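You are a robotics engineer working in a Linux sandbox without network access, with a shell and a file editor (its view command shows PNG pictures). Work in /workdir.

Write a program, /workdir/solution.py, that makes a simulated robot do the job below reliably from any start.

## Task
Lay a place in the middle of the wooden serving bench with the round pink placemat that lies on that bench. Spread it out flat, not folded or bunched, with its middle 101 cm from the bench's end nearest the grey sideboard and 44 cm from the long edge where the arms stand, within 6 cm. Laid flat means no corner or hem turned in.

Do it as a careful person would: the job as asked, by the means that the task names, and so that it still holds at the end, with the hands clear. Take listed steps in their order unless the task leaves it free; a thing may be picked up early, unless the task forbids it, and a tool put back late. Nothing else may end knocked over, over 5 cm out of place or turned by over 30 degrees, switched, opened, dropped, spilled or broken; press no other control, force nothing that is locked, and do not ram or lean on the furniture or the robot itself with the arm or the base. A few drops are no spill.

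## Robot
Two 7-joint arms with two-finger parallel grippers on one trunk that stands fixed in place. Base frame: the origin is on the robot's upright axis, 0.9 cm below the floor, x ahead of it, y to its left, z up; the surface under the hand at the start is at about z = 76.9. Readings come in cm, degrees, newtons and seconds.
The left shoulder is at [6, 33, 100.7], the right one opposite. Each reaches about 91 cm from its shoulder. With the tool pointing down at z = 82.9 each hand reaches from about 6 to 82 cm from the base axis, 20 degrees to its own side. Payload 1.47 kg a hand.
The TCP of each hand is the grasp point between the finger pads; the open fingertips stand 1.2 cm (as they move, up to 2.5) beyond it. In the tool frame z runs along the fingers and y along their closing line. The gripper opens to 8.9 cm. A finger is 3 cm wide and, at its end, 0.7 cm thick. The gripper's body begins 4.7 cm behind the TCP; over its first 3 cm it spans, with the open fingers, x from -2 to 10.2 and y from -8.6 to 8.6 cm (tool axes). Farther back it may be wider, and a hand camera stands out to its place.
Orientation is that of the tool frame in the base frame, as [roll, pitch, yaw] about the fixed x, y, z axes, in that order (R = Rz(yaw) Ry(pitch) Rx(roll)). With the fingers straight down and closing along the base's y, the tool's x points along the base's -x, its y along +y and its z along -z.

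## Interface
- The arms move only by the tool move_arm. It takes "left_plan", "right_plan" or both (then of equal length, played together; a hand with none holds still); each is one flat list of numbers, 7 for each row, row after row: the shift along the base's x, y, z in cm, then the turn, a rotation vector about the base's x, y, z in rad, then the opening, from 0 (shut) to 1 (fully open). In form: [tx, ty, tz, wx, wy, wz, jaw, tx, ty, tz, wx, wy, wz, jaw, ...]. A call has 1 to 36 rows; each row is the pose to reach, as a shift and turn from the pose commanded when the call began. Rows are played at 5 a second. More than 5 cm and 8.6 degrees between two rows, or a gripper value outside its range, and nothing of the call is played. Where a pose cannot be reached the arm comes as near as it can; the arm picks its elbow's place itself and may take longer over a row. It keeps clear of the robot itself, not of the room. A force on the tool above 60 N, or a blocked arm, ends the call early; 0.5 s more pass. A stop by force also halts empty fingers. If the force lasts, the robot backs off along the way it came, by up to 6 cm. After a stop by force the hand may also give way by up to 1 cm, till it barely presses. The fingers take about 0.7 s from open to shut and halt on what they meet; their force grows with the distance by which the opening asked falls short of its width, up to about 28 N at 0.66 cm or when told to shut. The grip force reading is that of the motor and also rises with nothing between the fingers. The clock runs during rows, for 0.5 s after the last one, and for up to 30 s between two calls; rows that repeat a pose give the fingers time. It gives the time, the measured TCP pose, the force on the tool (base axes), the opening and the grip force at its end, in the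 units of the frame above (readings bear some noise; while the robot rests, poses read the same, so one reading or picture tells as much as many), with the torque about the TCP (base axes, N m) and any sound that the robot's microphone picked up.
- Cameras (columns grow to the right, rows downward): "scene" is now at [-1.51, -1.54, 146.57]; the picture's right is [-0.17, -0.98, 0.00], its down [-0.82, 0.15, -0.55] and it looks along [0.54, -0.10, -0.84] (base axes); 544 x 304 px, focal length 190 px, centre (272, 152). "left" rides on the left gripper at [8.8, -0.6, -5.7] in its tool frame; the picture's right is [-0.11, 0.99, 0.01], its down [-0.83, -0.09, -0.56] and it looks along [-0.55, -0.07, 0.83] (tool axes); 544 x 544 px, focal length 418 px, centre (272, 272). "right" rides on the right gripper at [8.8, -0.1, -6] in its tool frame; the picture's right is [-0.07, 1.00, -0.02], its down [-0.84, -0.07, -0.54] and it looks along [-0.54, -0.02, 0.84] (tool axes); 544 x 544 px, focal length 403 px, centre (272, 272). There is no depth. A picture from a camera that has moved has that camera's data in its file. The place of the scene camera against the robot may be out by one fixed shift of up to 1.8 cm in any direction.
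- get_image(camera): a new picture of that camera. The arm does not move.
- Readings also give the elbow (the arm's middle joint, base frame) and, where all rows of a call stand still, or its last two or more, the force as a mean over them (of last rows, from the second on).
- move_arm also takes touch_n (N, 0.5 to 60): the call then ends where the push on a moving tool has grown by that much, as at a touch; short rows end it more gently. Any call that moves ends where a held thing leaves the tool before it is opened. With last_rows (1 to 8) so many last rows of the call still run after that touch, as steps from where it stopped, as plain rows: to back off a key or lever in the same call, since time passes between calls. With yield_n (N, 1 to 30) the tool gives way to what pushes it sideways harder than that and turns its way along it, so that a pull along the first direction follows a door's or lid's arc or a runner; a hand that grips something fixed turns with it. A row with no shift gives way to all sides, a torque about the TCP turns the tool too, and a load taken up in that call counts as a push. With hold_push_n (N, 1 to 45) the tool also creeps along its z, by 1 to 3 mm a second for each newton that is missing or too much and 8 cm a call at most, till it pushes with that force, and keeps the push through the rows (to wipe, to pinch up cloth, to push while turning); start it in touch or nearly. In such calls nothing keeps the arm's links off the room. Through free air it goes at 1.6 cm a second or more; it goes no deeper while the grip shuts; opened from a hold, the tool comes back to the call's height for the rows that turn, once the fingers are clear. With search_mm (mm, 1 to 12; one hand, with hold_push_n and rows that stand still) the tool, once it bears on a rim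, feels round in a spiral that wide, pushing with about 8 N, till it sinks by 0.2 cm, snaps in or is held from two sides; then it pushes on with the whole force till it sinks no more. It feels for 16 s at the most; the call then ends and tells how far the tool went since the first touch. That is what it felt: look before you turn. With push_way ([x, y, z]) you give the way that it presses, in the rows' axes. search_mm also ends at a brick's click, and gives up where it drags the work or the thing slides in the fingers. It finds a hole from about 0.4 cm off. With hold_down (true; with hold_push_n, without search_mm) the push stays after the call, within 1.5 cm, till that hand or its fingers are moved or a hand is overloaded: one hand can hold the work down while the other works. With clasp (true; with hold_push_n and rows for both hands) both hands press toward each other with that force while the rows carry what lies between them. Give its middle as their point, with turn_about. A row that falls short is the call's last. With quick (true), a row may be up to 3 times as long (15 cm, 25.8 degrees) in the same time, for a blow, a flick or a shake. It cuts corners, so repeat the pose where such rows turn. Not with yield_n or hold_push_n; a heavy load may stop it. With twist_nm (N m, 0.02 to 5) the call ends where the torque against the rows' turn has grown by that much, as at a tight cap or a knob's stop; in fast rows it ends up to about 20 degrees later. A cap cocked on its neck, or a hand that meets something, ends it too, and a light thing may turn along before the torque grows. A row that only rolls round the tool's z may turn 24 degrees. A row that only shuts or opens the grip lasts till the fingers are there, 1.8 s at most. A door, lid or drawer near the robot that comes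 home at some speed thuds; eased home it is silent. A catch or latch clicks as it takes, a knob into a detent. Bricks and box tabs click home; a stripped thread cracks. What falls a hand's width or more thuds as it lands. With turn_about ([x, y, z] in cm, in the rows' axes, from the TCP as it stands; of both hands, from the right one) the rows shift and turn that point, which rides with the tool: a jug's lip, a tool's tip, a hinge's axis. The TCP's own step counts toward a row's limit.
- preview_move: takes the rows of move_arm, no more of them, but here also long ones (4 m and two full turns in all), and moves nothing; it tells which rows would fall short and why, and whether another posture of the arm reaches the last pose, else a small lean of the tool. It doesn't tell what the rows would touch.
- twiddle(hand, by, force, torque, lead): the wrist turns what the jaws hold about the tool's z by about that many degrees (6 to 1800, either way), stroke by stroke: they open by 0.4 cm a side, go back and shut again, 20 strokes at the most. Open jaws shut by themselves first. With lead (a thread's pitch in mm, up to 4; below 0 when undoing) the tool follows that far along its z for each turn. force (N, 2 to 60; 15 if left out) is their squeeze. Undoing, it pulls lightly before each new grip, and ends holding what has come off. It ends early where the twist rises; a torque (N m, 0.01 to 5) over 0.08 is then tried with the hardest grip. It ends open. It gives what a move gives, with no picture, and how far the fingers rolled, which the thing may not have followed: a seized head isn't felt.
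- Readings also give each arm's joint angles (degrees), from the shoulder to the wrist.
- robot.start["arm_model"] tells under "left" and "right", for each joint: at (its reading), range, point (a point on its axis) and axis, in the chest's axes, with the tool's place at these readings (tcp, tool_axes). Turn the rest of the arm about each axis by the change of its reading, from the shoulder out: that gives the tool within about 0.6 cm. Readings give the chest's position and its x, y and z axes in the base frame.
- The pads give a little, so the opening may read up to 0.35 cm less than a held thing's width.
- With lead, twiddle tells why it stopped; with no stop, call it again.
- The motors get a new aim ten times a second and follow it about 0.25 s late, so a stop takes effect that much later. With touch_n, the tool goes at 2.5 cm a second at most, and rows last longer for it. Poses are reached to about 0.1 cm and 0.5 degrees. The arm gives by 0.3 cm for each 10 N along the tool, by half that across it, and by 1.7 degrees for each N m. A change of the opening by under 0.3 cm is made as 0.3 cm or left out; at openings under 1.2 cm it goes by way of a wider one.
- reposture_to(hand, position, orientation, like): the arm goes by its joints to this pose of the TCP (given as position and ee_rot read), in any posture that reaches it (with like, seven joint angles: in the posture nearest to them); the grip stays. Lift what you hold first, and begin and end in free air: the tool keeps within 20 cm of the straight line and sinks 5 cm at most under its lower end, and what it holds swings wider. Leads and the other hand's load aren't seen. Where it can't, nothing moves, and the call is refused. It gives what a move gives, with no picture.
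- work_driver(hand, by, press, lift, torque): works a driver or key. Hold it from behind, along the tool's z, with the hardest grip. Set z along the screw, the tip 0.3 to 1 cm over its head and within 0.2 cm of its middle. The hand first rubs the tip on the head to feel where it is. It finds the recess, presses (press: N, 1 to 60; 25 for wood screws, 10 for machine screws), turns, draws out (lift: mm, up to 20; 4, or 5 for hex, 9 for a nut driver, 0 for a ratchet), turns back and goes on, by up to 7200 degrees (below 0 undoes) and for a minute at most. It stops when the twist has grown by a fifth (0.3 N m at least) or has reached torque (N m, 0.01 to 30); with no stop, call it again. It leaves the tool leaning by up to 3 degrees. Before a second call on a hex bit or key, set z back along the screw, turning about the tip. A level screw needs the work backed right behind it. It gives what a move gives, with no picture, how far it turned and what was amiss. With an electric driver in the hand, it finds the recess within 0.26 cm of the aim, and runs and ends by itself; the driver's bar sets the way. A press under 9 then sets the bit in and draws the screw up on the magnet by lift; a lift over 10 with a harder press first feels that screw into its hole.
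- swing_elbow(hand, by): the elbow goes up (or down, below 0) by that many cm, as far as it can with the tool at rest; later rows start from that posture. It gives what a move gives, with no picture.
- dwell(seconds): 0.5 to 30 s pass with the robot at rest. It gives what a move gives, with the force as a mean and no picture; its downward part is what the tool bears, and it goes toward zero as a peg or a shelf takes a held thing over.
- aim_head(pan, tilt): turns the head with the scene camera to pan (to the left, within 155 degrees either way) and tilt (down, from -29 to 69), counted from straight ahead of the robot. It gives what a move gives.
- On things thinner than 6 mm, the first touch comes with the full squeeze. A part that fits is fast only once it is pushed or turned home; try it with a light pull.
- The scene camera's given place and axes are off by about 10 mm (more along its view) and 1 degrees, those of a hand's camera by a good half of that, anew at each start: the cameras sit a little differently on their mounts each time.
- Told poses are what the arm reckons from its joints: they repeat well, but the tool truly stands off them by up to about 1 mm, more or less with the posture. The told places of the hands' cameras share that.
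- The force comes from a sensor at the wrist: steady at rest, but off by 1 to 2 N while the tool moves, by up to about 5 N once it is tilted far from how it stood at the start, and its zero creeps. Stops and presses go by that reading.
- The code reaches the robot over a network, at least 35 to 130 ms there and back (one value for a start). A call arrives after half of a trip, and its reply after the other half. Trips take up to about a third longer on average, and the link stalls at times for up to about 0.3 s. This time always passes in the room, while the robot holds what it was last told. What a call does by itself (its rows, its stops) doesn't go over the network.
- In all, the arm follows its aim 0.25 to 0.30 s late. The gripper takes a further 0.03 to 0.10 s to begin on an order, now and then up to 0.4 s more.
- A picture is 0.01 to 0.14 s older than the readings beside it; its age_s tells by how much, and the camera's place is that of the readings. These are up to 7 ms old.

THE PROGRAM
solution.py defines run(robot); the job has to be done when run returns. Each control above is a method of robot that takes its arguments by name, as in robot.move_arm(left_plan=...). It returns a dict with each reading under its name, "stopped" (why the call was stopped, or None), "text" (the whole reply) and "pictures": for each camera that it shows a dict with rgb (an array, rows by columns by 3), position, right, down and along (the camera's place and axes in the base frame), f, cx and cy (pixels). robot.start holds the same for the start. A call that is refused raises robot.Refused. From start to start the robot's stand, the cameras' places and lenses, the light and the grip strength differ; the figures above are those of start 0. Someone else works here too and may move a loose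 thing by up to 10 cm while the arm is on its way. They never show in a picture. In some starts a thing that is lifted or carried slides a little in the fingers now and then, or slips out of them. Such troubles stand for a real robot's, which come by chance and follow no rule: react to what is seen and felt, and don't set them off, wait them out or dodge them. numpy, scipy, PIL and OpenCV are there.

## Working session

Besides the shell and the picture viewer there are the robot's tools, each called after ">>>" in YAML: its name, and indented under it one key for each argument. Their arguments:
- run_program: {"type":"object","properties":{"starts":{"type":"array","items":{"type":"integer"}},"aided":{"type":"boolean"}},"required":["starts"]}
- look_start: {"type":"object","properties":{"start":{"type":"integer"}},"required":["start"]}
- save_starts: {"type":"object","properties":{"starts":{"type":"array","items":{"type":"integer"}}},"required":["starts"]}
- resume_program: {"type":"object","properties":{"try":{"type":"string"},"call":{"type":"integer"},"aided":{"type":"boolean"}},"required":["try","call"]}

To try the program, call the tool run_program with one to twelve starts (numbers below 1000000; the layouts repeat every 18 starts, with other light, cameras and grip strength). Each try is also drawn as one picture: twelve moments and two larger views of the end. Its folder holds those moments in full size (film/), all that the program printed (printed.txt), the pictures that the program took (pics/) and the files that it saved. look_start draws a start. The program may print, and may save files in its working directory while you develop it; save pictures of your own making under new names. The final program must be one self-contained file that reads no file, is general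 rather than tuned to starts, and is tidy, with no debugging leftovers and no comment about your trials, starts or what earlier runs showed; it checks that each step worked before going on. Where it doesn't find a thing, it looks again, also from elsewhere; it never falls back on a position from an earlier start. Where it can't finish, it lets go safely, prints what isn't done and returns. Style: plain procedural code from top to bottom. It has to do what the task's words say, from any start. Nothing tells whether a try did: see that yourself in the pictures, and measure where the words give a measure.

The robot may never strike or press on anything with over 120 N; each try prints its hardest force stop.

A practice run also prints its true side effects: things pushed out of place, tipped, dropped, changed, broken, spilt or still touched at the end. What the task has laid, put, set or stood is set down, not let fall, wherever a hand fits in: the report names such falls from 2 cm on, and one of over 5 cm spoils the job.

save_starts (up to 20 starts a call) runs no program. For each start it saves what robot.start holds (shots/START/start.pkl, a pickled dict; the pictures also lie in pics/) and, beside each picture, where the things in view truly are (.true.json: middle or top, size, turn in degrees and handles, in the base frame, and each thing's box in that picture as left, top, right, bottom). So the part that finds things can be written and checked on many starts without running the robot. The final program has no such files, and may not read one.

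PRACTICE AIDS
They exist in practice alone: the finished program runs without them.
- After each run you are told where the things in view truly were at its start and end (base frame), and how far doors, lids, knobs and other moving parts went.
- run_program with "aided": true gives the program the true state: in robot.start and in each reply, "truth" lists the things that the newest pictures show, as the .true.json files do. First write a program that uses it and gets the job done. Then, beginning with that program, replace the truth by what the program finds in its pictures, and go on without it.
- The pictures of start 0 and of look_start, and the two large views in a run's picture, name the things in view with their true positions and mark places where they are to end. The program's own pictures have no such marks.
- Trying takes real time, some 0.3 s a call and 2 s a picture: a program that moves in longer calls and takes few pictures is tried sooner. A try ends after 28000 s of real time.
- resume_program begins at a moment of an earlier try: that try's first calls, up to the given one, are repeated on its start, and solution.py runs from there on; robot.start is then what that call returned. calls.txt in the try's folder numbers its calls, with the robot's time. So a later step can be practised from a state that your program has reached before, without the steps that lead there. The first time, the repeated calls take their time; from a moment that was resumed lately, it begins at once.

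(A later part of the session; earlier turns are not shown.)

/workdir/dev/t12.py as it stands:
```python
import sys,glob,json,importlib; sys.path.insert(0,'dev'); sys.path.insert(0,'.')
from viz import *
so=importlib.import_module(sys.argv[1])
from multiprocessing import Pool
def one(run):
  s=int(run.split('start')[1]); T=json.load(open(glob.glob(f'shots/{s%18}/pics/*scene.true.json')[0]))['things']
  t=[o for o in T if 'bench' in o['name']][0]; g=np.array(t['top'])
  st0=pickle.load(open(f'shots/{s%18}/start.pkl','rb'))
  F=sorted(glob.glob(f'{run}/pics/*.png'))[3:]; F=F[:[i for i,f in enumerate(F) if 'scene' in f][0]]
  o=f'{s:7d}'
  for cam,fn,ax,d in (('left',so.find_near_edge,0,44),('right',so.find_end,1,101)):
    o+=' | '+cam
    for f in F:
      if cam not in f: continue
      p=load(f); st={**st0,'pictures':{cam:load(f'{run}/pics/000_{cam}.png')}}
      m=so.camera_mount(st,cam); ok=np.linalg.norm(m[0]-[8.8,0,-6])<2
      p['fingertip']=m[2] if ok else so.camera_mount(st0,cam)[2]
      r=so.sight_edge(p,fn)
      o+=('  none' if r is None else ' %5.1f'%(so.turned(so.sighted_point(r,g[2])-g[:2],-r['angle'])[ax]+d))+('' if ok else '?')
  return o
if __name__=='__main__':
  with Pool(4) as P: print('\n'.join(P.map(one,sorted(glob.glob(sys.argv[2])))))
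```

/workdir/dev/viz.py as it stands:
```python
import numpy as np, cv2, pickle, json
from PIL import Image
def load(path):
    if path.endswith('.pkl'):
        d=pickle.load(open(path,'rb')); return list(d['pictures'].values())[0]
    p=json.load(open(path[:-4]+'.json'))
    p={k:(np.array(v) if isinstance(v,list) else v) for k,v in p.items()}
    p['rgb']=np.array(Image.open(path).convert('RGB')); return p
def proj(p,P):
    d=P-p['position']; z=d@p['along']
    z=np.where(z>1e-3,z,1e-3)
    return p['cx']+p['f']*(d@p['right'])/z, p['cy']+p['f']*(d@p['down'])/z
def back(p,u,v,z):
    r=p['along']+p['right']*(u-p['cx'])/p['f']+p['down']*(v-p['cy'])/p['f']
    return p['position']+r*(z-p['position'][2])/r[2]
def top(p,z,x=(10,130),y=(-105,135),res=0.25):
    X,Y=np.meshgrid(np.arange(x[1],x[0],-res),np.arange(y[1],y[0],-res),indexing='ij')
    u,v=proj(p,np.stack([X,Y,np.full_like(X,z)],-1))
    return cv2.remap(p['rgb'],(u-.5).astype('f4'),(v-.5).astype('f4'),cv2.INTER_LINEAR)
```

>>> run_program:
  starts: [1012,1025,3600,3601,3602,3603,3604,3605,3606,3607,3608,3609]

```text
start 1012: the program ran to its end; ended at 91 s after 50 calls; force stops 0; side effects: none; picture: runs/016_start1012/film.png
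truly, at the start (base frame, cm): round placemat middle [63.9, -41.5, 76.7], its own corners [[76.1, -55.4, 76.7], [77.9, -29.3, 76.7], [51.8, -27.5, 76.7], [50.0, -53.7, 76.7]], 100% lying open; serving bench middle top [67.7, 5.9, 76.6], turned 86.0 degrees; flamingo figure middle [36.4, -22.8, 89.0], turned 103.0 degrees; plastic cup middle [40.5, -12.0, 81.6], turned 94.0 degrees; plastic cup middle [36.3, 12.0, 81.6], turned 133.0 degrees; plastic cup middle [37.5, 28.4, 81.6], turned 143.0 degrees; plastic cup middle [34.5, 1.6, 81.6], turned 100.0 degrees; succulent middle [28.4, -40.7, 81.8], turned 134.0 degrees; water jug middle [38.0, 42.0, 87.1], turned 106.0 degrees; bud vase middle [33.9, -51.6, 84.1], turned 80.0 degrees
truly, at the end (base frame, cm): round placemat middle [68.5, 6.9, 76.7], its own corners [[80.7, -7.0, 76.7], [82.3, 19.1, 76.7], [56.2, 20.8, 76.7], [54.6, -5.4, 76.7]], 100% lying open; serving bench middle top [67.7, 5.9, 76.6], turned 86.0 degrees; flamingo figure middle [36.4, -22.8, 89.0], turned 103.0 degrees
The mat lies flat, its middle 101.2 cm from the bench's end and 44.0 cm from its near edge.

start 1025: the program ran to its end; ended at 85 s after 49 calls; force stops 0; side effects: none; picture: runs/016_start1025/film.png
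truly, at the start (base frame, cm): round placemat middle [71.0, -34.0, 75.4], its own corners [[84.6, -46.4, 75.4], [83.4, -20.3, 75.4], [57.3, -21.5, 75.4], [58.5, -47.6, 75.4]], 100% lying open; serving bench middle top [69.4, 13.5, 75.3], turned 93.0 degrees; flamingo figure middle [37.0, -15.5, 87.8], turned 104.0 degrees; plastic cup middle [44.4, 30.5, 80.3], turned 112.0 degrees; plastic cup middle [36.3, 18.5, 80.3], turned 60.0 degrees; plastic cup middle [43.6, -7.3, 80.3], turned 120.0 degrees; succulent middle [39.5, -35.3, 80.5], turned 66.0 degrees; water jug middle [35.9, 46.1, 85.8], turned 113.0 degrees; plastic cup middle [37.9, 1.8, 80.3], turned 62.0 degrees; flamingo tray middle [68.7, 51.5, 77.2], turned 3.0 degrees; flamingo tray middle [68.7, 51.5, 76.9], turned -177.0 degrees; flamingo tray middle [68.7, 51.5, 76.6], turned 3.0 degrees; flamingo tray middle [68.7, 51.5, 76.3], turned -177.0 degrees; bud vase middle [33.9, -48.2, 82.8], turned 35.0 degrees
truly, at the end (base frame, cm): round placemat middle [69.3, 13.0, 75.4], its own corners [[82.8, 0.4, 75.4], [81.9, 26.5, 75.4], [55.8, 25.6, 75.4], [56.7, -0.5, 75.4]], 100% lying open; serving bench middle top [69.4, 13.5, 75.3], turned 93.0 degrees; flamingo figure middle [37.0, -15.5, 87.8], turned 104.0 degrees
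The mat lies flat, its middle 101.1 cm from the bench's end and 43.8 cm from its near edge.

start 3600: the program ran to its end; ended at 89 s after 49 calls; force stops 0; side effects: none; picture: runs/016_start3600/film.png
truly, at the start (base frame, cm): round placemat middle [75.6, -31.4, 77.0], its own corners [[89.9, -43.1, 77.0], [87.4, -17.1, 77.0], [61.3, -19.6, 77.0], [63.9, -45.7, 77.0]], 100% lying open; serving bench middle top [71.5, 15.9, 76.9], turned 96.0 degrees; flamingo figure middle [40.2, -15.1, 89.4], turned 150.0 degrees; plastic cup middle [48.4, -7.7, 81.9], turned 111.0 degrees; plastic cup middle [36.4, 20.2, 81.9], turned 46.0 degrees; succulent middle [40.3, -33.8, 82.2], turned 102.0 degrees; plastic cup middle [37.1, 5.9, 81.9], turned 80.0 degrees; plastic cup middle [44.9, 34.0, 81.9], turned 129.0 degrees; water jug middle [36.3, 46.7, 87.4], turned 116.0 degrees; bud vase middle [47.5, -52.2, 84.4], turned 42.0 degrees
truly, at the end (base frame, cm): round placemat middle [71.2, 16.2, 77.0], its own corners [[85.0, 4.0, 77.0], [83.4, 30.0, 77.0], [57.3, 28.5, 77.0], [58.9, 2.3, 77.0]], 100% lying open; serving bench middle top [71.5, 15.9, 76.9], turned 96.0 degrees; flamingo figure middle [40.2, -15.1, 89.4], turned 150.0 degrees
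The mat lies flat, its middle 101.3 cm from the bench's end and 43.9 cm from its near edge.

start 3601: the program ran to its end; ended at 89 s after 49 calls; force stops 0; side effects: none; picture: runs/016_start3601/film.png
truly, at the start (base frame, cm): round placemat middle [71.2, -31.6, 76.5], its own corners [[84.4, -44.5, 76.5], [84.1, -18.3, 76.5], [57.9, -18.6, 76.5], [58.2, -44.8, 76.5]], 100% lying open; serving bench middle top [71.1, 15.9, 76.4], turned 91.0 degrees; flamingo figure middle [35.7, -12.4, 88.9], turned 67.0 degrees; plastic cup middle [43.8, 18.8, 81.4], turned 61.0 degrees; plastic cup middle [46.1, -3.2, 81.4], turned 37.0 degrees; plastic cup middle [47.2, 9.2, 81.4], turned 43.0 degrees; plastic cup middle [45.7, 32.4, 81.4], turned 56.0 degrees; succulent middle [38.9, -34.7, 81.7], turned 60.0 degrees; water jug middle [38.8, 49.6, 86.9], turned 111.0 degrees; bud vase middle [41.3, -46.4, 83.9], turned 133.0 degrees
truly, at the end (base frame, cm): round placemat middle [70.6, 15.4, 76.5], its own corners [[83.4, 2.1, 76.5], [84.0, 28.2, 76.5], [57.8, 28.8, 76.5], [57.3, 2.6, 76.5]], 100% lying open; serving bench middle top [71.1, 15.9, 76.4], turned 91.0 degrees; flamingo figure middle [35.7, -12.4, 88.9], turned 67.0 degrees
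The mat lies flat, its middle 100.9 cm from the bench's end and 43.6 cm from its near edge.

start 3602: the program ran to its end; ended at 86 s after 49 calls; force stops 0; side effects: none; picture: runs/016_start3602/film.png
truly, at the start (base frame, cm): round placemat middle [69.4, -29.9, 76.3], its own corners [[83.4, -42.0, 76.3], [81.4, -15.9, 76.2], [55.3, -17.9, 76.3], [57.4, -44.0, 76.3]], 100% lying open; serving bench middle top [66.2, 17.4, 76.1], turned 94.0 degrees; flamingo figure middle [36.8, -14.5, 88.6], turned 117.0 degrees; plastic cup middle [42.6, 10.3, 81.1], turned 129.0 degrees; plastic cup middle [33.1, 20.4, 81.1], turned 39.0 degrees; plastic cup middle [41.5, -3.6, 81.1], turned 42.0 degrees; plastic cup middle [30.9, 31.3, 81.1], turned 91.0 degrees; succulent middle [37.3, -35.1, 81.4], turned 135.0 degrees; water jug middle [31.7, 48.9, 86.6], turned 114.0 degrees
truly, at the end (base frame, cm): round placemat middle [66.1, 17.5, 76.3], its own corners [[80.1, 5.5, 76.3], [78.1, 31.6, 76.3], [52.0, 29.5, 76.3], [54.0, 3.4, 76.3]], 100% lying open; serving bench middle top [66.2, 17.4, 76.1], turned 94.0 degrees
The mat lies flat, its middle 101.1 cm from the bench's end and 43.8 cm from its near edge.

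start 3603: the program ran to its end; ended at 89 s after 49 calls; force stops 0; side effects: none; picture: runs/016_start3603/film.png
truly, at the start (base frame, cm): round placemat middle [74.7, -28.4, 75.4], its own corners [[88.7, -40.5, 75.4], [86.8, -14.4, 75.4], [60.7, -16.3, 75.4], [62.6, -42.4, 75.4]], 100% lying open; serving bench middle top [71.7, 19.0, 75.3], turned 94.0 degrees; flamingo figure middle [44.4, -16.4, 87.7], turned 109.0 degrees; plastic cup middle [36.5, 23.2, 80.3], turned 118.0 degrees; plastic cup middle [48.1, 11.9, 80.3], turned 124.0 degrees; plastic cup middle [37.8, 34.2, 80.3], turned 38.0 degrees; plastic cup middle [45.8, -2.6, 80.3], turned 143.0 degrees; succulent middle [39.6, -28.3, 80.5], turned 130.0 degrees; water jug middle [37.2, 50.5, 85.8], turned 114.0 degrees
truly, at the end (base frame, cm): round placemat middle [72.8, 19.2, 75.4], its own corners [[86.6, 7.0, 75.4], [85.1, 33.1, 75.4], [58.9, 31.5, 75.4], [60.5, 5.4, 75.4]], 100% lying open; serving bench middle top [71.7, 19.0, 75.3], turned 94.0 degrees; flamingo figure middle [44.4, -16.4, 87.7], turned 109.0 degrees
The mat lies flat, its middle 100.9 cm from the bench's end and 43.9 cm from its near edge.

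start 3604: the program ran to its end; ended at 84 s after 49 calls; force stops 0; side effects: none; picture: runs/016_start3604/film.png
truly, at the start (base frame, cm): round placemat middle [63.9, -41.5, 76.7], its own corners [[76.1, -55.4, 76.7], [77.9, -29.3, 76.7], [51.8, -27.5, 76.7], [50.0, -53.7, 76.7]], 100% lying open; serving bench middle top [67.7, 5.9, 76.6], turned 86.0 degrees; flamingo figure middle [36.4, -22.8, 89.0], turned 103.0 degrees; plastic cup middle [36.3, 12.0, 81.6], turned 133.0 degrees; plastic cup middle [34.5, 1.6, 81.6], turned 100.0 degrees; succulent middle [28.4, -40.7, 81.8], turned 134.0 degrees; plastic cup middle [40.5, -12.0, 81.6], turned 94.0 degrees; plastic cup middle [37.5, 28.4, 81.6], turned 143.0 degrees; bud vase middle [33.9, -51.6, 84.1], turned 80.0 degrees; water jug middle [38.0, 42.0, 87.1], turned 106.0 degrees
truly, at the end (base frame, cm): round placemat middle [67.8, 5.8, 76.7], its own corners [[79.9, -8.2, 76.7], [81.7, 17.9, 76.7], [55.6, 19.7, 76.7], [53.8, -6.4, 76.7]], 100% lying open; serving bench middle top [67.7, 5.9, 76.6], turned 86.0 degrees; flamingo figure middle [36.4, -22.8, 89.0], turned 103.0 degrees
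truly, parts that move: lantern button slides from 0 (shut) to 2 (open) mm: -0 at the start, -0 to -0 on the way, -0 at the end
The mat lies flat, its middle 101.1 cm from the bench's end and 43.9 cm from its near edge.

start 3605: the program ran to its end; ended at 81 s after 49 calls; force stops 0; side effects: none; picture: runs/016_start3605/film.png
truly, at the start (base frame, cm): round placemat middle [66.6, -43.3, 76.4], its own corners [[78.8, -57.1, 76.4], [80.5, -31.1, 76.4], [54.4, -29.4, 76.4], [52.7, -55.5, 76.4]], 100% lying open; serving bench middle top [70.2, 4.1, 76.3], turned 86.0 degrees; flamingo figure middle [36.8, -24.7, 88.8], turned 120.0 degrees; plastic cup middle [35.9, 12.0, 81.3], turned 114.0 degrees; plastic cup middle [38.7, -1.2, 81.3], turned 88.0 degrees; plastic cup middle [46.7, 26.3, 81.3], turned 48.0 degrees; plastic cup middle [37.6, -11.2, 81.3], turned 122.0 degrees; succulent middle [37.9, -44.4, 81.6], turned 55.0 degrees; water jug middle [40.4, 40.1, 86.8], turned 106.0 degrees; bud vase middle [27.9, -59.3, 83.8], turned 130.0 degrees
truly, at the end (base frame, cm): round placemat middle [70.3, 4.0, 76.4], its own corners [[82.6, -9.8, 76.4], [84.1, 16.3, 76.4], [58.0, 17.9, 76.4], [56.5, -8.3, 76.4]], 100% lying open; serving bench middle top [70.2, 4.1, 76.3], turned 86.0 degrees; flamingo figure middle [36.8, -24.7, 88.8], turned 120.0 degrees
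truly, parts that move: lantern handle turns from -95 (shut) to 95 (open) degrees: -80.3 at the start, -80.3 to -80.3 on the way, -80.3 at the end
The mat lies flat, its middle 101.2 cm from the bench's end and 43.9 cm from its near edge.

start 3606: the program ran to its end; ended at 84 s after 49 calls; force stops 0; side effects: none; picture: runs/016_start3606/film.png
truly, at the start (base frame, cm): round placemat middle [67.8, -32.3, 76.1], its own corners [[81.4, -44.8, 76.1], [80.3, -18.7, 76.1], [54.1, -19.8, 76.1], [55.2, -45.9, 76.1]], 100% lying open; serving bench middle top [66.2, 15.2, 76.0], turned 92.0 degrees; flamingo figure middle [34.5, -13.0, 88.5], turned 129.0 degrees; plastic cup middle [40.5, -2.5, 81.0], turned 87.0 degrees; plastic cup middle [36.3, 7.2, 81.0], turned 82.0 degrees; plastic cup middle [33.6, 23.3, 81.0], turned 141.0 degrees; succulent middle [37.5, -36.1, 81.3], turned 137.0 degrees; plastic cup middle [37.7, 34.6, 81.0], turned 134.0 degrees; water jug middle [32.8, 47.8, 86.5], turned 112.0 degrees; bud vase middle [35.7, -52.7, 83.5], turned 59.0 degrees
truly, at the end (base frame, cm): round placemat middle [66.0, 15.2, 76.1], its own corners [[78.9, 2.0, 76.1], [79.2, 28.1, 76.1], [53.1, 28.4, 76.1], [52.8, 2.2, 76.1]], 100% lying open; serving bench middle top [66.2, 15.2, 76.0], turned 92.0 degrees; flamingo figure middle [34.5, -13.0, 88.5], turned 129.0 degrees
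The mat lies flat, its middle 101.1 cm from the bench's end and 43.2 cm from its near edge.

start 3607: the program ran to its end; ended at 93 s after 50 calls; force stops 0; side effects: none; picture: runs/016_start3607/film.png
truly, at the start (base frame, cm): round placemat middle [74.4, -33.5, 75.1], its own corners [[88.3, -45.8, 75.1], [86.7, -19.7, 75.1], [60.6, -21.2, 75.1], [62.1, -47.4, 75.1]], 100% lying open; serving bench middle top [72.1, 13.9, 75.0], turned 93.0 degrees; flamingo figure middle [35.8, -18.7, 87.5], turned 113.0 degrees; plastic cup middle [40.7, 16.6, 80.0], turned 68.0 degrees; plastic cup middle [37.0, 7.4, 80.0], turned 152.0 degrees; plastic cup middle [35.8, 28.9, 80.0], turned 72.0 degrees; plastic cup middle [38.9, -3.8, 80.0], turned 56.0 degrees; succulent middle [43.7, -36.6, 80.3], turned 141.0 degrees; water jug middle [38.1, 45.9, 85.5], turned 113.0 degrees; bud vase middle [42.9, -46.9, 82.5], turned 132.0 degrees
truly, at the end (base frame, cm): round placemat middle [71.4, 15.1, 75.1], its own corners [[83.2, 0.9, 75.1], [85.6, 26.9, 75.1], [59.6, 29.3, 75.1], [57.2, 3.2, 75.1]], 100% lying open; serving bench middle top [72.1, 13.9, 75.0], turned 93.0 degrees
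The mat lies flat, its middle 101.3 cm from the bench's end and 43.9 cm from its near edge.

start 3608: the program ran to its end; ended at 88 s after 49 calls; force stops 0; side effects: none; picture: runs/016_start3608/film.png
truly, at the start (base frame, cm): round placemat middle [71.8, -30.0, 76.5], its own corners [[86.2, -41.6, 76.5], [83.5, -15.6, 76.5], [57.5, -18.3, 76.5], [60.2, -44.3, 76.5]], 100% lying open; serving bench middle top [67.4, 17.3, 76.4], turned 96.0 degrees; flamingo figure middle [39.7, -17.7, 88.8], turned 100.0 degrees; plastic cup middle [38.1, 16.6, 81.4], turned 54.0 degrees; plastic cup middle [33.6, 26.1, 81.4], turned 41.0 degrees; plastic cup middle [43.0, 7.4, 81.4], turned 70.0 degrees; plastic cup middle [45.6, -3.9, 81.4], turned 132.0 degrees; succulent middle [41.7, -37.9, 81.6], turned 152.0 degrees; water jug middle [32.1, 47.9, 86.9], turned 116.0 degrees; bud vase middle [43.5, -48.4, 83.9], turned 64.0 degrees
truly, at the end (base frame, cm): round placemat middle [67.7, 17.2, 76.5], its own corners [[82.4, 6.0, 76.5], [78.9, 31.9, 76.5], [52.9, 28.4, 76.5], [56.5, 2.5, 76.5]], 100% lying open; serving bench middle top [67.4, 17.3, 76.4], turned 96.0 degrees; flamingo figure middle [39.7, -17.7, 88.8], turned 100.0 degrees
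The mat lies flat, its middle 101.2 cm from the bench's end and 44.3 cm from its near edge.

start 3609: the program ran to its end; ended at 83 s after 49 calls; force stops 0; side effects: none; picture: runs/016_start3609/film.png
truly, at the start (base frame, cm): round placemat middle [63.3, -43.3, 75.3], its own corners [[74.9, -57.7, 75.3], [77.7, -31.7, 75.3], [51.7, -28.9, 75.3], [48.9, -55.0, 75.3]], 100% lying open; serving bench middle top [68.9, 3.8, 75.2], turned 84.0 degrees; flamingo figure middle [36.4, -20.5, 87.6], turned 155.0 degrees; succulent middle [25.2, -40.5, 80.4], turned 72.0 degrees; plastic cup middle [35.2, 15.5, 80.2], turned 46.0 degrees; plastic cup middle [42.4, -11.7, 80.2], turned 115.0 degrees; bud vase middle [30.3, -50.6, 82.7], turned 40.0 degrees; plastic cup middle [42.2, 1.8, 80.2], turned 98.0 degrees; plastic cup middle [45.2, 23.4, 80.2], turned 101.0 degrees; water jug middle [40.7, 41.0, 85.7], turned 104.0 degrees
truly, at the end (base frame, cm): round placemat middle [69.3, 4.4, 75.3], its own corners [[81.4, -9.6, 75.3], [83.2, 16.5, 75.3], [57.1, 18.3, 75.3], [55.3, -7.8, 75.3]], 100% lying open; serving bench middle top [68.9, 3.8, 75.2], turned 84.0 degrees
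truly, parts that move: lantern button slides from 0 (shut) to 2 (open) mm: -0 at the start, -0 to -0 on the way, -0 at the end
The mat lies flat, its middle 101.3 cm from the bench's end and 44.4 cm from its near edge.
```

```bash
cd /workdir && python3 dev/t12.py v4 'runs/016_start*' | tr -d '?'
```

```text
   1012 | left   0.8   0.6 | right   0.4   0.3
   1025 | left  -0.4  -0.2 | right  -1.4  -1.4
   3600 | left   0.0   0.3 | right   0.7   0.5
   3601 | left  -0.6  -0.5 | right  -1.5  -1.3
   3602 | left   0.2   0.0 | right  -0.4  -0.3
   3603 | left   1.6   1.3 | right   0.2   0.1
   3604 | left   0.5   0.5 | right   0.2  -0.2
   3605 | left   0.4   0.2 | right  -0.6  -0.4
   3606 | left   0.0  -0.2 | right  -0.4  -0.3
   3607 | left  -0.3  -0.3 | right   1.7   1.2
   3608 | left   0.5   0.5 | right  -0.7  -0.6
   3609 | left   0.7   0.6 | right   0.2   0.1
```

>>> run_program:
  starts: [3610,3611,3612,3613,3614,3615,3616,3617,27182,161803,606061,888889]

```text
start 3610: the program ran to its end; ended at 90 s after 50 calls; force stops 0; side effects: none; picture: runs/017_start3610/film.png
truly, at the start (base frame, cm): round placemat middle [69.4, -38.3, 76.4], its own corners [[81.7, -52.1, 76.4], [83.2, -26.0, 76.4], [57.1, -24.5, 76.4], [55.6, -50.6, 76.4]], 100% lying open; serving bench middle top [72.6, 9.1, 76.3], turned 87.0 degrees; plastic cup middle [46.5, 14.4, 81.3], turned 117.0 degrees; flamingo figure middle [32.9, -15.2, 88.8], turned 93.0 degrees; plastic cup middle [38.1, 25.9, 81.3], turned 119.0 degrees; plastic cup middle [40.0, 5.7, 81.3], turned 94.0 degrees; plastic cup middle [43.5, -9.5, 81.3], turned 123.0 degrees; succulent middle [32.3, -32.2, 81.6], turned 46.0 degrees; water jug middle [42.6, 44.9, 86.8], turned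 107.0 degrees; bud vase middle [41.6, -53.1, 83.8], turned 62.0 degrees
truly, at the end (base frame, cm): round placemat middle [72.9, 10.3, 76.4], its own corners [[84.2, -4.3, 76.4], [87.4, 21.7, 76.4], [61.5, 24.9, 76.4], [58.3, -1.1, 76.4]], 100% lying open; serving bench middle top [72.6, 9.1, 76.3], turned 87.0 degrees; flamingo figure middle [32.9, -15.2, 88.8], turned 93.0 degrees
The mat lies flat, its middle 101.2 cm from the bench's end and 44.3 cm from its near edge.

start 3611: the program ran to its end; ended at 91 s after 49 calls; force stops 0; side effects: none; picture: runs/017_start3611/film.png
truly, at the start (base frame, cm): round placemat middle [67.1, -38.3, 76.1], its own corners [[79.6, -51.9, 76.1], [80.7, -25.8, 76.1], [54.6, -24.6, 76.1], [53.4, -50.8, 76.1]], 100% lying open; serving bench middle top [69.7, 9.1, 76.0], turned 88.0 degrees; flamingo figure middle [33.3, -18.3, 88.5], turned 79.0 degrees; plastic cup middle [43.3, -7.9, 81.0], turned 60.0 degrees; plastic cup middle [43.0, 3.7, 81.0], turned 109.0 degrees; plastic cup middle [45.6, 19.6, 81.0], turned 98.0 degrees; succulent middle [35.2, -39.3, 81.3], turned 50.0 degrees; plastic cup middle [44.0, 30.3, 81.0], turned 92.0 degrees; water jug middle [39.2, 44.5, 86.5], turned 108.0 degrees
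truly, at the end (base frame, cm): round placemat middle [69.8, 10.0, 76.1], its own corners [[82.3, -3.6, 76.1], [83.4, 22.5, 76.1], [57.2, 23.6, 76.1], [56.2, -2.6, 76.1]], 100% lying open; serving bench middle top [69.7, 9.1, 76.0], turned 88.0 degrees
The mat lies flat, its middle 101.2 cm from the bench's end and 43.8 cm from its near edge.

start 3612: the program ran to its end; ended at 84 s after 49 calls; force stops 0; side effects: none; picture: runs/017_start3612/film.png
truly, at the start (base frame, cm): round placemat middle [70.7, -33.0, 77.1], its own corners [[84.2, -45.5, 77.1], [83.3, -19.4, 77.1], [57.1, -20.3, 77.1], [58.1, -46.5, 77.1]], 100% lying open; serving bench middle top [69.5, 14.5, 77.0], turned 92.0 degrees; flamingo figure middle [34.2, -15.0, 89.4], turned 85.0 degrees; plastic cup middle [35.6, 18.4, 82.0], turned 57.0 degrees; plastic cup middle [37.0, 6.5, 82.0], turned 87.0 degrees; plastic cup middle [41.9, 34.2, 82.0], turned 94.0 degrees; plastic cup middle [45.6, -7.2, 82.0], turned 133.0 degrees; water jug middle [36.2, 47.3, 87.5], turned 112.0 degrees; succulent middle [37.6, -37.9, 82.2], turned 127.0 degrees
truly, at the end (base frame, cm): round placemat middle [68.7, 14.2, 77.1], its own corners [[82.0, 1.3, 77.1], [81.7, 27.4, 77.1], [55.5, 27.1, 77.1], [55.8, 0.9, 77.1]], 100% lying open; serving bench middle top [69.5, 14.5, 77.0], turned 92.0 degrees; flamingo figure middle [34.2, -15.0, 89.4], turned 85.0 degrees
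The mat lies flat, its middle 101.2 cm from the bench's end and 43.6 cm from its near edge.

start 3613: the program ran to its end; ended at 90 s after 49 calls; force stops 0; side effects: none; picture: runs/017_start3613/film.png
truly, at the start (base frame, cm): round placemat middle [70.4, -30.9, 76.0], its own corners [[84.6, -42.7, 76.0], [82.2, -16.7, 76.0], [56.2, -19.0, 76.0], [58.6, -45.1, 76.0]], 100% lying open; serving bench middle top [66.6, 16.5, 75.9], turned 95.0 degrees; flamingo figure middle [40.3, -18.3, 88.4], turned 86.0 degrees; succulent middle [34.3, -32.8, 81.2], turned 85.0 degrees; plastic cup middle [33.9, -2.7, 80.9], turned 128.0 degrees; plastic cup middle [42.3, 5.3, 80.9], turned 140.0 degrees; plastic cup middle [31.7, 21.3, 80.9], turned 150.0 degrees; plastic cup middle [32.8, 32.6, 80.9], turned 74.0 degrees; bud vase middle [44.5, -50.6, 83.4], turned 126.0 degrees; water jug middle [31.6, 47.4, 86.4], turned 115.0 degrees
truly, at the end (base frame, cm): round placemat middle [66.2, 16.6, 76.0], its own corners [[80.3, 4.8, 76.0], [78.0, 30.8, 76.0], [52.0, 28.5, 76.0], [54.3, 2.4, 76.0]], 100% lying open; serving bench middle top [66.6, 16.5, 75.9], turned 95.0 degrees
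The mat lies flat, its middle 101.3 cm from the bench's end and 43.7 cm from its near edge.

start 3614: the program ran to its end; ended at 81 s after 49 calls; force stops 0; side effects: none; picture: runs/017_start3614/film.png
truly, at the start (base frame, cm): round placemat middle [64.5, -43.9, 75.3], its own corners [[76.0, -58.3, 75.3], [78.8, -32.3, 75.3], [52.8, -29.4, 75.3], [50.0, -55.5, 75.3]], 100% lying open; serving bench middle top [70.1, 3.3, 75.2], turned 84.0 degrees; plastic cup middle [39.7, 7.8, 80.2], turned 55.0 degrees; flamingo figure middle [38.4, -23.7, 87.6], turned 143.0 degrees; plastic cup middle [36.0, -4.0, 80.2], turned 110.0 degrees; plastic cup middle [47.3, 24.5, 80.2], turned 40.0 degrees; plastic cup middle [43.6, -12.0, 80.2], turned 33.0 degrees; succulent middle [33.4, -37.1, 80.4], turned 50.0 degrees; water jug middle [41.9, 40.6, 85.7], turned 104.0 degrees; bud vase middle [25.3, -51.5, 82.7], turned 125.0 degrees
truly, at the end (base frame, cm): round placemat middle [70.4, 2.8, 75.3], its own corners [[81.9, -11.7, 75.3], [84.9, 14.3, 75.3], [58.9, 17.3, 75.3], [55.9, -8.7, 75.3]], 100% lying open; serving bench middle top [70.1, 3.3, 75.2], turned 84.0 degrees; flamingo figure middle [38.4, -23.7, 87.6], turned 143.0 degrees
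truly, parts that move: lantern button slides from 0 (shut) to 2 (open) mm: -0 at the start, -0 to -0 on the way, -0 at the end
The mat lies flat, its middle 101.3 cm from the bench's end and 44.0 cm from its near edge.

start 3615: the program ran to its end; ended at 85 s after 50 calls; force stops 0; side effects: none; picture: runs/017_start3615/film.png
truly, at the start (base frame, cm): round placemat middle [69.4, -37.7, 75.2], its own corners [[81.7, -51.5, 75.2], [83.2, -25.4, 75.2], [57.0, -23.9, 75.2], [55.6, -50.1, 75.2]], 100% lying open; serving bench middle top [72.5, 9.7, 75.1], turned 87.0 degrees; flamingo figure middle [40.1, -19.7, 87.6], turned 97.0 degrees; plastic cup middle [46.8, 19.1, 80.1], turned 86.0 degrees; plastic cup middle [40.6, 6.9, 80.1], turned 122.0 degrees; plastic cup middle [38.5, 28.4, 80.1], turned 60.0 degrees; plastic cup middle [47.0, -7.0, 80.1], turned 54.0 degrees; succulent middle [38.4, -41.5, 80.4], turned 74.0 degrees; water jug middle [42.4, 45.4, 85.6], turned 107.0 degrees; bud vase middle [30.4, -54.3, 82.6], turned 84.0 degrees
truly, at the end (base frame, cm): round placemat middle [72.5, 10.4, 75.2], its own corners [[82.8, -4.9, 75.2], [87.8, 20.7, 75.2], [62.1, 25.8, 75.2], [57.1, 0.1, 75.2]], 100% lying open; serving bench middle top [72.5, 9.7, 75.1], turned 87.0 degrees; flamingo figure middle [40.1, -19.7, 87.6], turned 97.0 degrees
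The mat lies flat, its middle 101.0 cm from the bench's end and 43.6 cm from its near edge.

start 3616: the program ran to its end; ended at 84 s after 49 calls; force stops 0; side effects: none; picture: runs/017_start3616/film.png
truly, at the start (base frame, cm): round placemat middle [66.1, -40.1, 76.0], its own corners [[78.3, -54.0, 76.0], [80.1, -27.9, 76.0], [54.0, -26.1, 76.0], [52.2, -52.3, 76.0]], 100% lying open; serving bench middle top [69.9, 7.3, 75.9], turned 86.0 degrees; flamingo figure middle [39.0, -21.2, 88.3], turned 121.0 degrees; plastic cup middle [39.6, 15.2, 80.9], turned 101.0 degrees; succulent middle [37.0, -38.8, 81.1], turned 44.0 degrees; plastic cup middle [46.2, 30.1, 80.9], turned 54.0 degrees; plastic cup middle [36.2, 2.8, 80.9], turned 27.0 degrees; plastic cup middle [41.9, -7.1, 80.9], turned 96.0 degrees; water jug middle [40.3, 43.4, 86.4], turned 106.0 degrees; bud vase middle [29.2, -54.7, 83.4], turned 93.0 degrees
truly, at the end (base frame, cm): round placemat middle [69.6, 7.6, 76.0], its own corners [[81.6, -6.4, 76.0], [83.6, 19.6, 76.0], [57.5, 21.6, 76.0], [55.5, -4.5, 76.0]], 100% lying open; serving bench middle top [69.9, 7.3, 75.9], turned 86.0 degrees; flamingo figure middle [39.0, -21.2, 88.3], turned 121.0 degrees
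The mat lies flat, its middle 100.8 cm from the bench's end and 43.7 cm from its near edge.

start 3617: the program ran to its end; ended at 85 s after 49 calls; force stops 0; side effects: none; picture: runs/017_start3617/film.png
truly, at the start (base frame, cm): round placemat middle [71.0, -34.0, 75.4], its own corners [[84.6, -46.4, 75.4], [83.4, -20.3, 75.4], [57.3, -21.5, 75.4], [58.5, -47.6, 75.4]], 100% lying open; serving bench middle top [69.4, 13.5, 75.3], turned 93.0 degrees; flamingo figure middle [37.0, -15.5, 87.8], turned 104.0 degrees; plastic cup middle [36.3, 18.5, 80.3], turned 60.0 degrees; plastic cup middle [44.4, 30.5, 80.3], turned 112.0 degrees; plastic cup middle [37.9, 1.8, 80.3], turned 62.0 degrees; succulent middle [39.5, -35.3, 80.5], turned 66.0 degrees; plastic cup middle [43.6, -7.3, 80.3], turned 120.0 degrees; water jug middle [35.9, 46.1, 85.8], turned 113.0 degrees; bud vase middle [33.9, -48.2, 82.8], turned 35.0 degrees
truly, at the end (base frame, cm): round placemat middle [70.5, 13.3, 75.4], its own corners [[84.5, 1.2, 75.4], [82.6, 27.2, 75.4], [56.5, 25.5, 75.4], [58.4, -0.7, 75.4]], 100% lying open; serving bench middle top [69.4, 13.5, 75.3], turned 93.0 degrees; flamingo figure middle [37.0, -15.5, 87.8], turned 104.0 degrees
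The mat lies flat, its middle 101.2 cm from the bench's end and 44.1 cm from its near edge.

start 27182: the program ran to its end; ended at 90 s after 49 calls; force stops 0; side effects: none; picture: runs/017_start27182/film.png
truly, at the start (base frame, cm): round placemat middle [69.4, -30.0, 76.3], its own corners [[83.4, -42.0, 76.3], [81.4, -15.9, 76.2], [55.3, -17.9, 76.3], [57.4, -44.0, 76.3]], 100% lying open; serving bench middle top [66.2, 17.4, 76.1], turned 94.0 degrees; flamingo figure middle [36.8, -14.5, 88.6], turned 117.0 degrees; plastic cup middle [33.1, 20.4, 81.1], turned 39.0 degrees; plastic cup middle [42.7, 10.3, 81.1], turned 129.0 degrees; plastic cup middle [41.5, -3.6, 81.1], turned 42.0 degrees; plastic cup middle [30.9, 31.3, 81.1], turned 91.0 degrees; succulent middle [37.3, -35.1, 81.4], turned 135.0 degrees; water jug middle [31.7, 48.9, 86.6], turned 114.0 degrees; bud vase middle [35.9, -52.5, 83.6], turned 108.0 degrees
truly, at the end (base frame, cm): round placemat middle [64.8, 18.1, 76.3], its own corners [[78.7, 6.0, 76.3], [76.9, 32.0, 76.3], [50.8, 30.3, 76.3], [52.6, 4.2, 76.3]], 100% lying open; serving bench middle top [66.2, 17.4, 76.1], turned 94.0 degrees; flamingo figure middle [36.8, -14.5, 88.6], turned 117.0 degrees
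The mat lies flat, its middle 101.4 cm from the bench's end and 43.6 cm from its near edge.

start 161803: the program ran to its end; ended at 88 s after 50 calls; force stops 0; side effects: none; picture: runs/017_start161803/film.png
truly, at the start (base frame, cm): round placemat middle [71.2, -31.6, 76.5], its own corners [[84.4, -44.5, 76.5], [84.1, -18.3, 76.5], [57.9, -18.6, 76.5], [58.2, -44.8, 76.5]], 100% lying open; serving bench middle top [71.1, 15.9, 76.4], turned 91.0 degrees; flamingo figure middle [35.7, -12.4, 88.9], turned 67.0 degrees; plastic cup middle [46.1, -3.2, 81.4], turned 37.0 degrees; plastic cup middle [43.8, 18.8, 81.4], turned 61.0 degrees; succulent middle [38.9, -34.7, 81.7], turned 60.0 degrees; plastic cup middle [47.2, 9.2, 81.4], turned 43.0 degrees; plastic cup middle [45.7, 32.4, 81.4], turned 56.0 degrees; bud vase middle [41.3, -46.4, 83.9], turned 133.0 degrees; water jug middle [38.8, 49.6, 86.9], turned 111.0 degrees
truly, at the end (base frame, cm): round placemat middle [70.9, 16.8, 76.5], its own corners [[83.1, 2.9, 76.5], [84.8, 28.9, 76.5], [58.7, 30.7, 76.5], [57.0, 4.5, 76.5]], 100% lying open; serving bench middle top [71.1, 15.9, 76.4], turned 91.0 degrees; flamingo figure middle [35.7, -12.4, 88.9], turned 67.0 degrees
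The mat lies flat, its middle 101.0 cm from the bench's end and 43.7 cm from its near edge.

start 606061: the program ran to its end; ended at 88 s after 49 calls; force stops 0; side effects: none; picture: runs/017_start606061/film.png
truly, at the start (base frame, cm): round placemat middle [71.2, -31.6, 76.5], its own corners [[84.4, -44.5, 76.5], [84.1, -18.3, 76.5], [57.9, -18.6, 76.5], [58.2, -44.8, 76.5]], 100% lying open; serving bench middle top [71.1, 15.9, 76.4], turned 91.0 degrees; flamingo figure middle [35.7, -12.4, 88.9], turned 67.0 degrees; plastic cup middle [46.1, -3.2, 81.4], turned 37.0 degrees; succulent middle [38.9, -34.7, 81.7], turned 60.0 degrees; plastic cup middle [43.8, 18.8, 81.4], turned 61.0 degrees; plastic cup middle [47.2, 9.2, 81.4], turned 43.0 degrees; bud vase middle [41.3, -46.4, 83.9], turned 133.0 degrees; plastic cup middle [45.7, 32.4, 81.4], turned 56.0 degrees; water jug middle [38.8, 49.6, 86.9], turned 111.0 degrees
truly, at the end (base frame, cm): round placemat middle [71.1, 16.6, 76.5], its own corners [[83.7, 3.1, 76.5], [84.6, 29.2, 76.5], [58.4, 30.1, 76.5], [57.5, 3.9, 76.5]], 100% lying open; serving bench middle top [71.1, 15.9, 76.4], turned 91.0 degrees; flamingo figure middle [35.7, -12.4, 88.9], turned 67.0 degrees
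The mat lies flat, its middle 101.2 cm from the bench's end and 43.7 cm from its near edge.

start 888889: the program ran to its end; ended at 89 s after 49 calls; force stops 0; side effects: none; picture: runs/017_start888889/film.png
truly, at the start (base frame, cm): round placemat middle [70.4, -30.9, 76.0], its own corners [[84.6, -42.7, 76.0], [82.2, -16.7, 76.0], [56.2, -19.0, 76.0], [58.6, -45.1, 76.0]], 100% lying open; serving bench middle top [66.6, 16.5, 75.9], turned 95.0 degrees; flamingo figure middle [40.3, -18.3, 88.4], turned 86.0 degrees; plastic cup middle [42.3, 5.3, 80.9], turned 140.0 degrees; plastic cup middle [31.7, 21.3, 80.9], turned 150.0 degrees; plastic cup middle [33.9, -2.7, 80.9], turned 128.0 degrees; succulent middle [34.3, -32.8, 81.2], turned 85.0 degrees; plastic cup middle [32.8, 32.6, 80.9], turned 74.0 degrees; water jug middle [31.6, 47.4, 86.4], turned 115.0 degrees; bud vase middle [44.5, -50.6, 83.4], turned 126.0 degrees
truly, at the end (base frame, cm): round placemat middle [67.5, 16.9, 76.0], its own corners [[81.7, 5.0, 76.0], [79.3, 31.1, 76.0], [53.3, 28.8, 76.0], [55.6, 2.7, 76.0]], 100% lying open; serving bench middle top [66.6, 16.5, 75.9], turned 95.0 degrees
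The mat lies flat, its middle 101.4 cm from the bench's end and 43.7 cm from its near edge.
```

```bash
cd /workdir && python3 dev/t12.py v4 'runs/017_start*' | tr -d '?'; md5sum solution.py runs/017_start888889/solution.py; grep -n "^import\|^from\|print(\|#" solution.py
```

```text
 161803 | left   0.2  -0.1 | right   1.0   0.9
  27182 | left  -1.2  -1.2 | right   0.8   0.6
   3610 | left  -0.1   0.2 | right   1.4   1.1
   3611 | left   0.1   0.2 | right   1.4   1.4
   3612 | left  -1.0  -1.0 | right  -0.3  -0.1
   3613 | left  -0.3  -0.4 | right   0.2   0.2
   3614 | left   1.1   0.9 | right  -0.4  -0.5
   3615 | left   0.7   0.6 | right   0.2   0.2
   3616 | left   0.5   0.5 | right   0.4   0.3
   3617 | left   1.2   1.1 | right  -1.0  -0.8
 606061 | left  -0.3  -0.1 | right   0.5   0.6
 888889 | left   1.2   0.8 | right  -0.7  -0.7
8b86a569bf52998e97c58e6e9b8a42e1  solution.py
8b86a569bf52998e97c58e6e9b8a42e1  runs/017_start888889/solution.py
8:import cv2
9:import numpy as np
10:from scipy import ndimage
11:from scipy.signal import find_peaks
12:from scipy.spatial.transform import Rotation
16:ROUGH_HEIGHT = 77.0  # for aiming the first pictures; the bench's height is measured
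17:DOUBT_SEEN, DOUBT_FELT = 6.0, 2.0  # margins on that height, measured by eye and by touch
28:WRIST_REACH = 58.5  # up to here the elbow stays bent, high over what stands on the bench
30:FINGERTIP = np.array([1.5, 0.0, 2.5])  # an edge of the shut fingertips, in the tool frame
37:# Where the camera stands and where it looks: the left seeks the near edge, the right the end.
48:# ---------------------------------------------------------------- pictures
92:    # Each point of the outline votes, on a 1 cm grid, for the middle that lies inward of it.
169:        # The first seam may be hidden or faint, so there are one or two planks before a clear one.
243:# ---------------------------------------------------------------- planning
320:# ---------------------------------------------------------------- moving and looking
471:    # The hands move together, so that they keep their distance from each other.
498:# ---------------------------------------------------------------- the job
501:    # Up and clear of everything, then half of the turn that brings the cameras to the far side.
533:            # Draw out a ruck or a turned hem by stroking outward on the side that falls short.
549:    print(f"The mat lies flat, its middle {FROM_END + off[1]:.1f} cm from the bench's end "
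558:        print(f"The place is not laid: {reason}.")
563:        print(f"The hands are not clear: {reason}.")
```

View /workdir/runs/017_start888889/film.png

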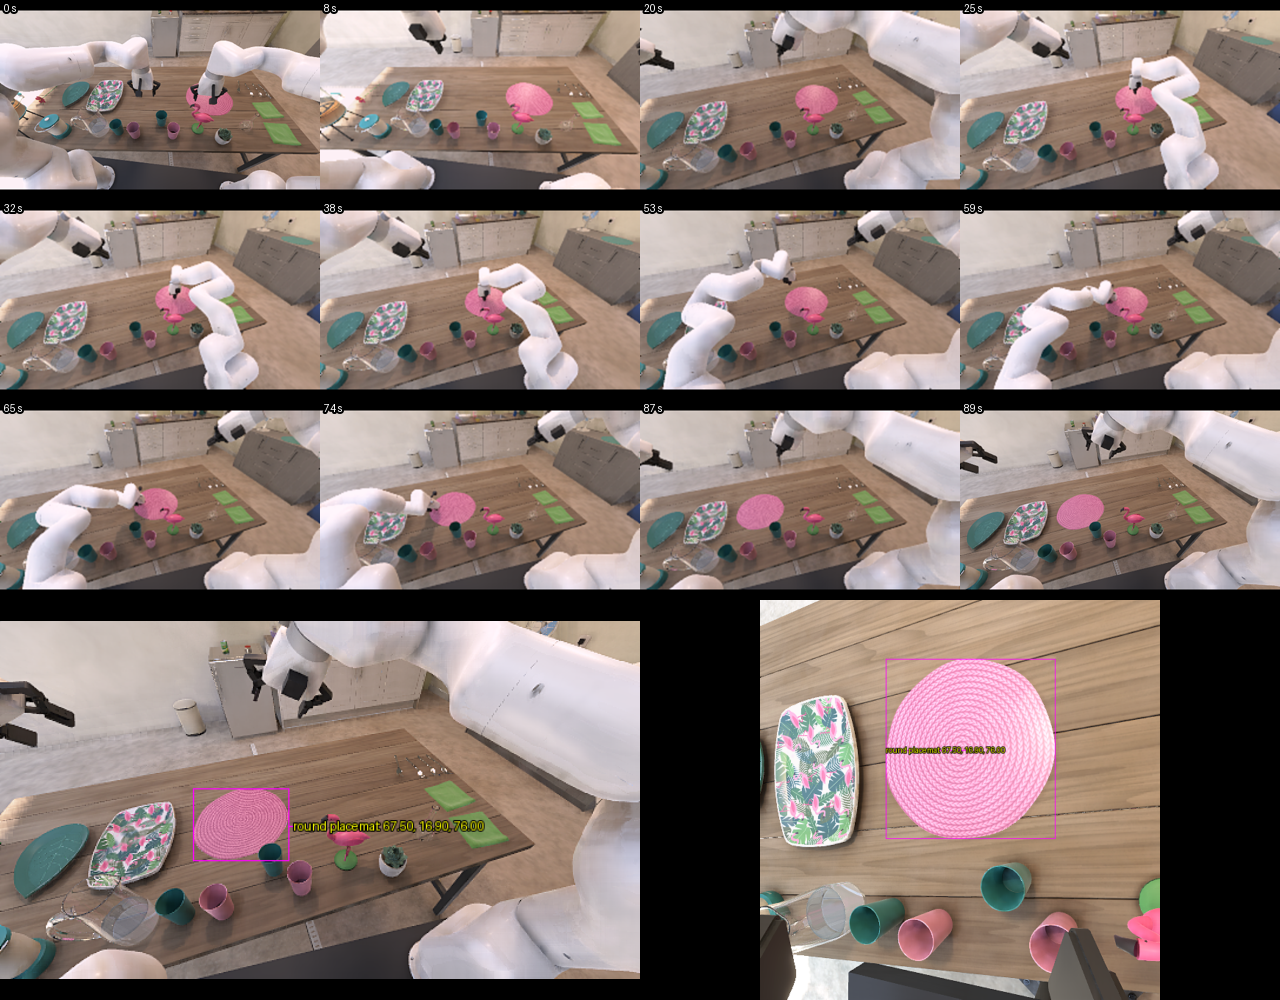

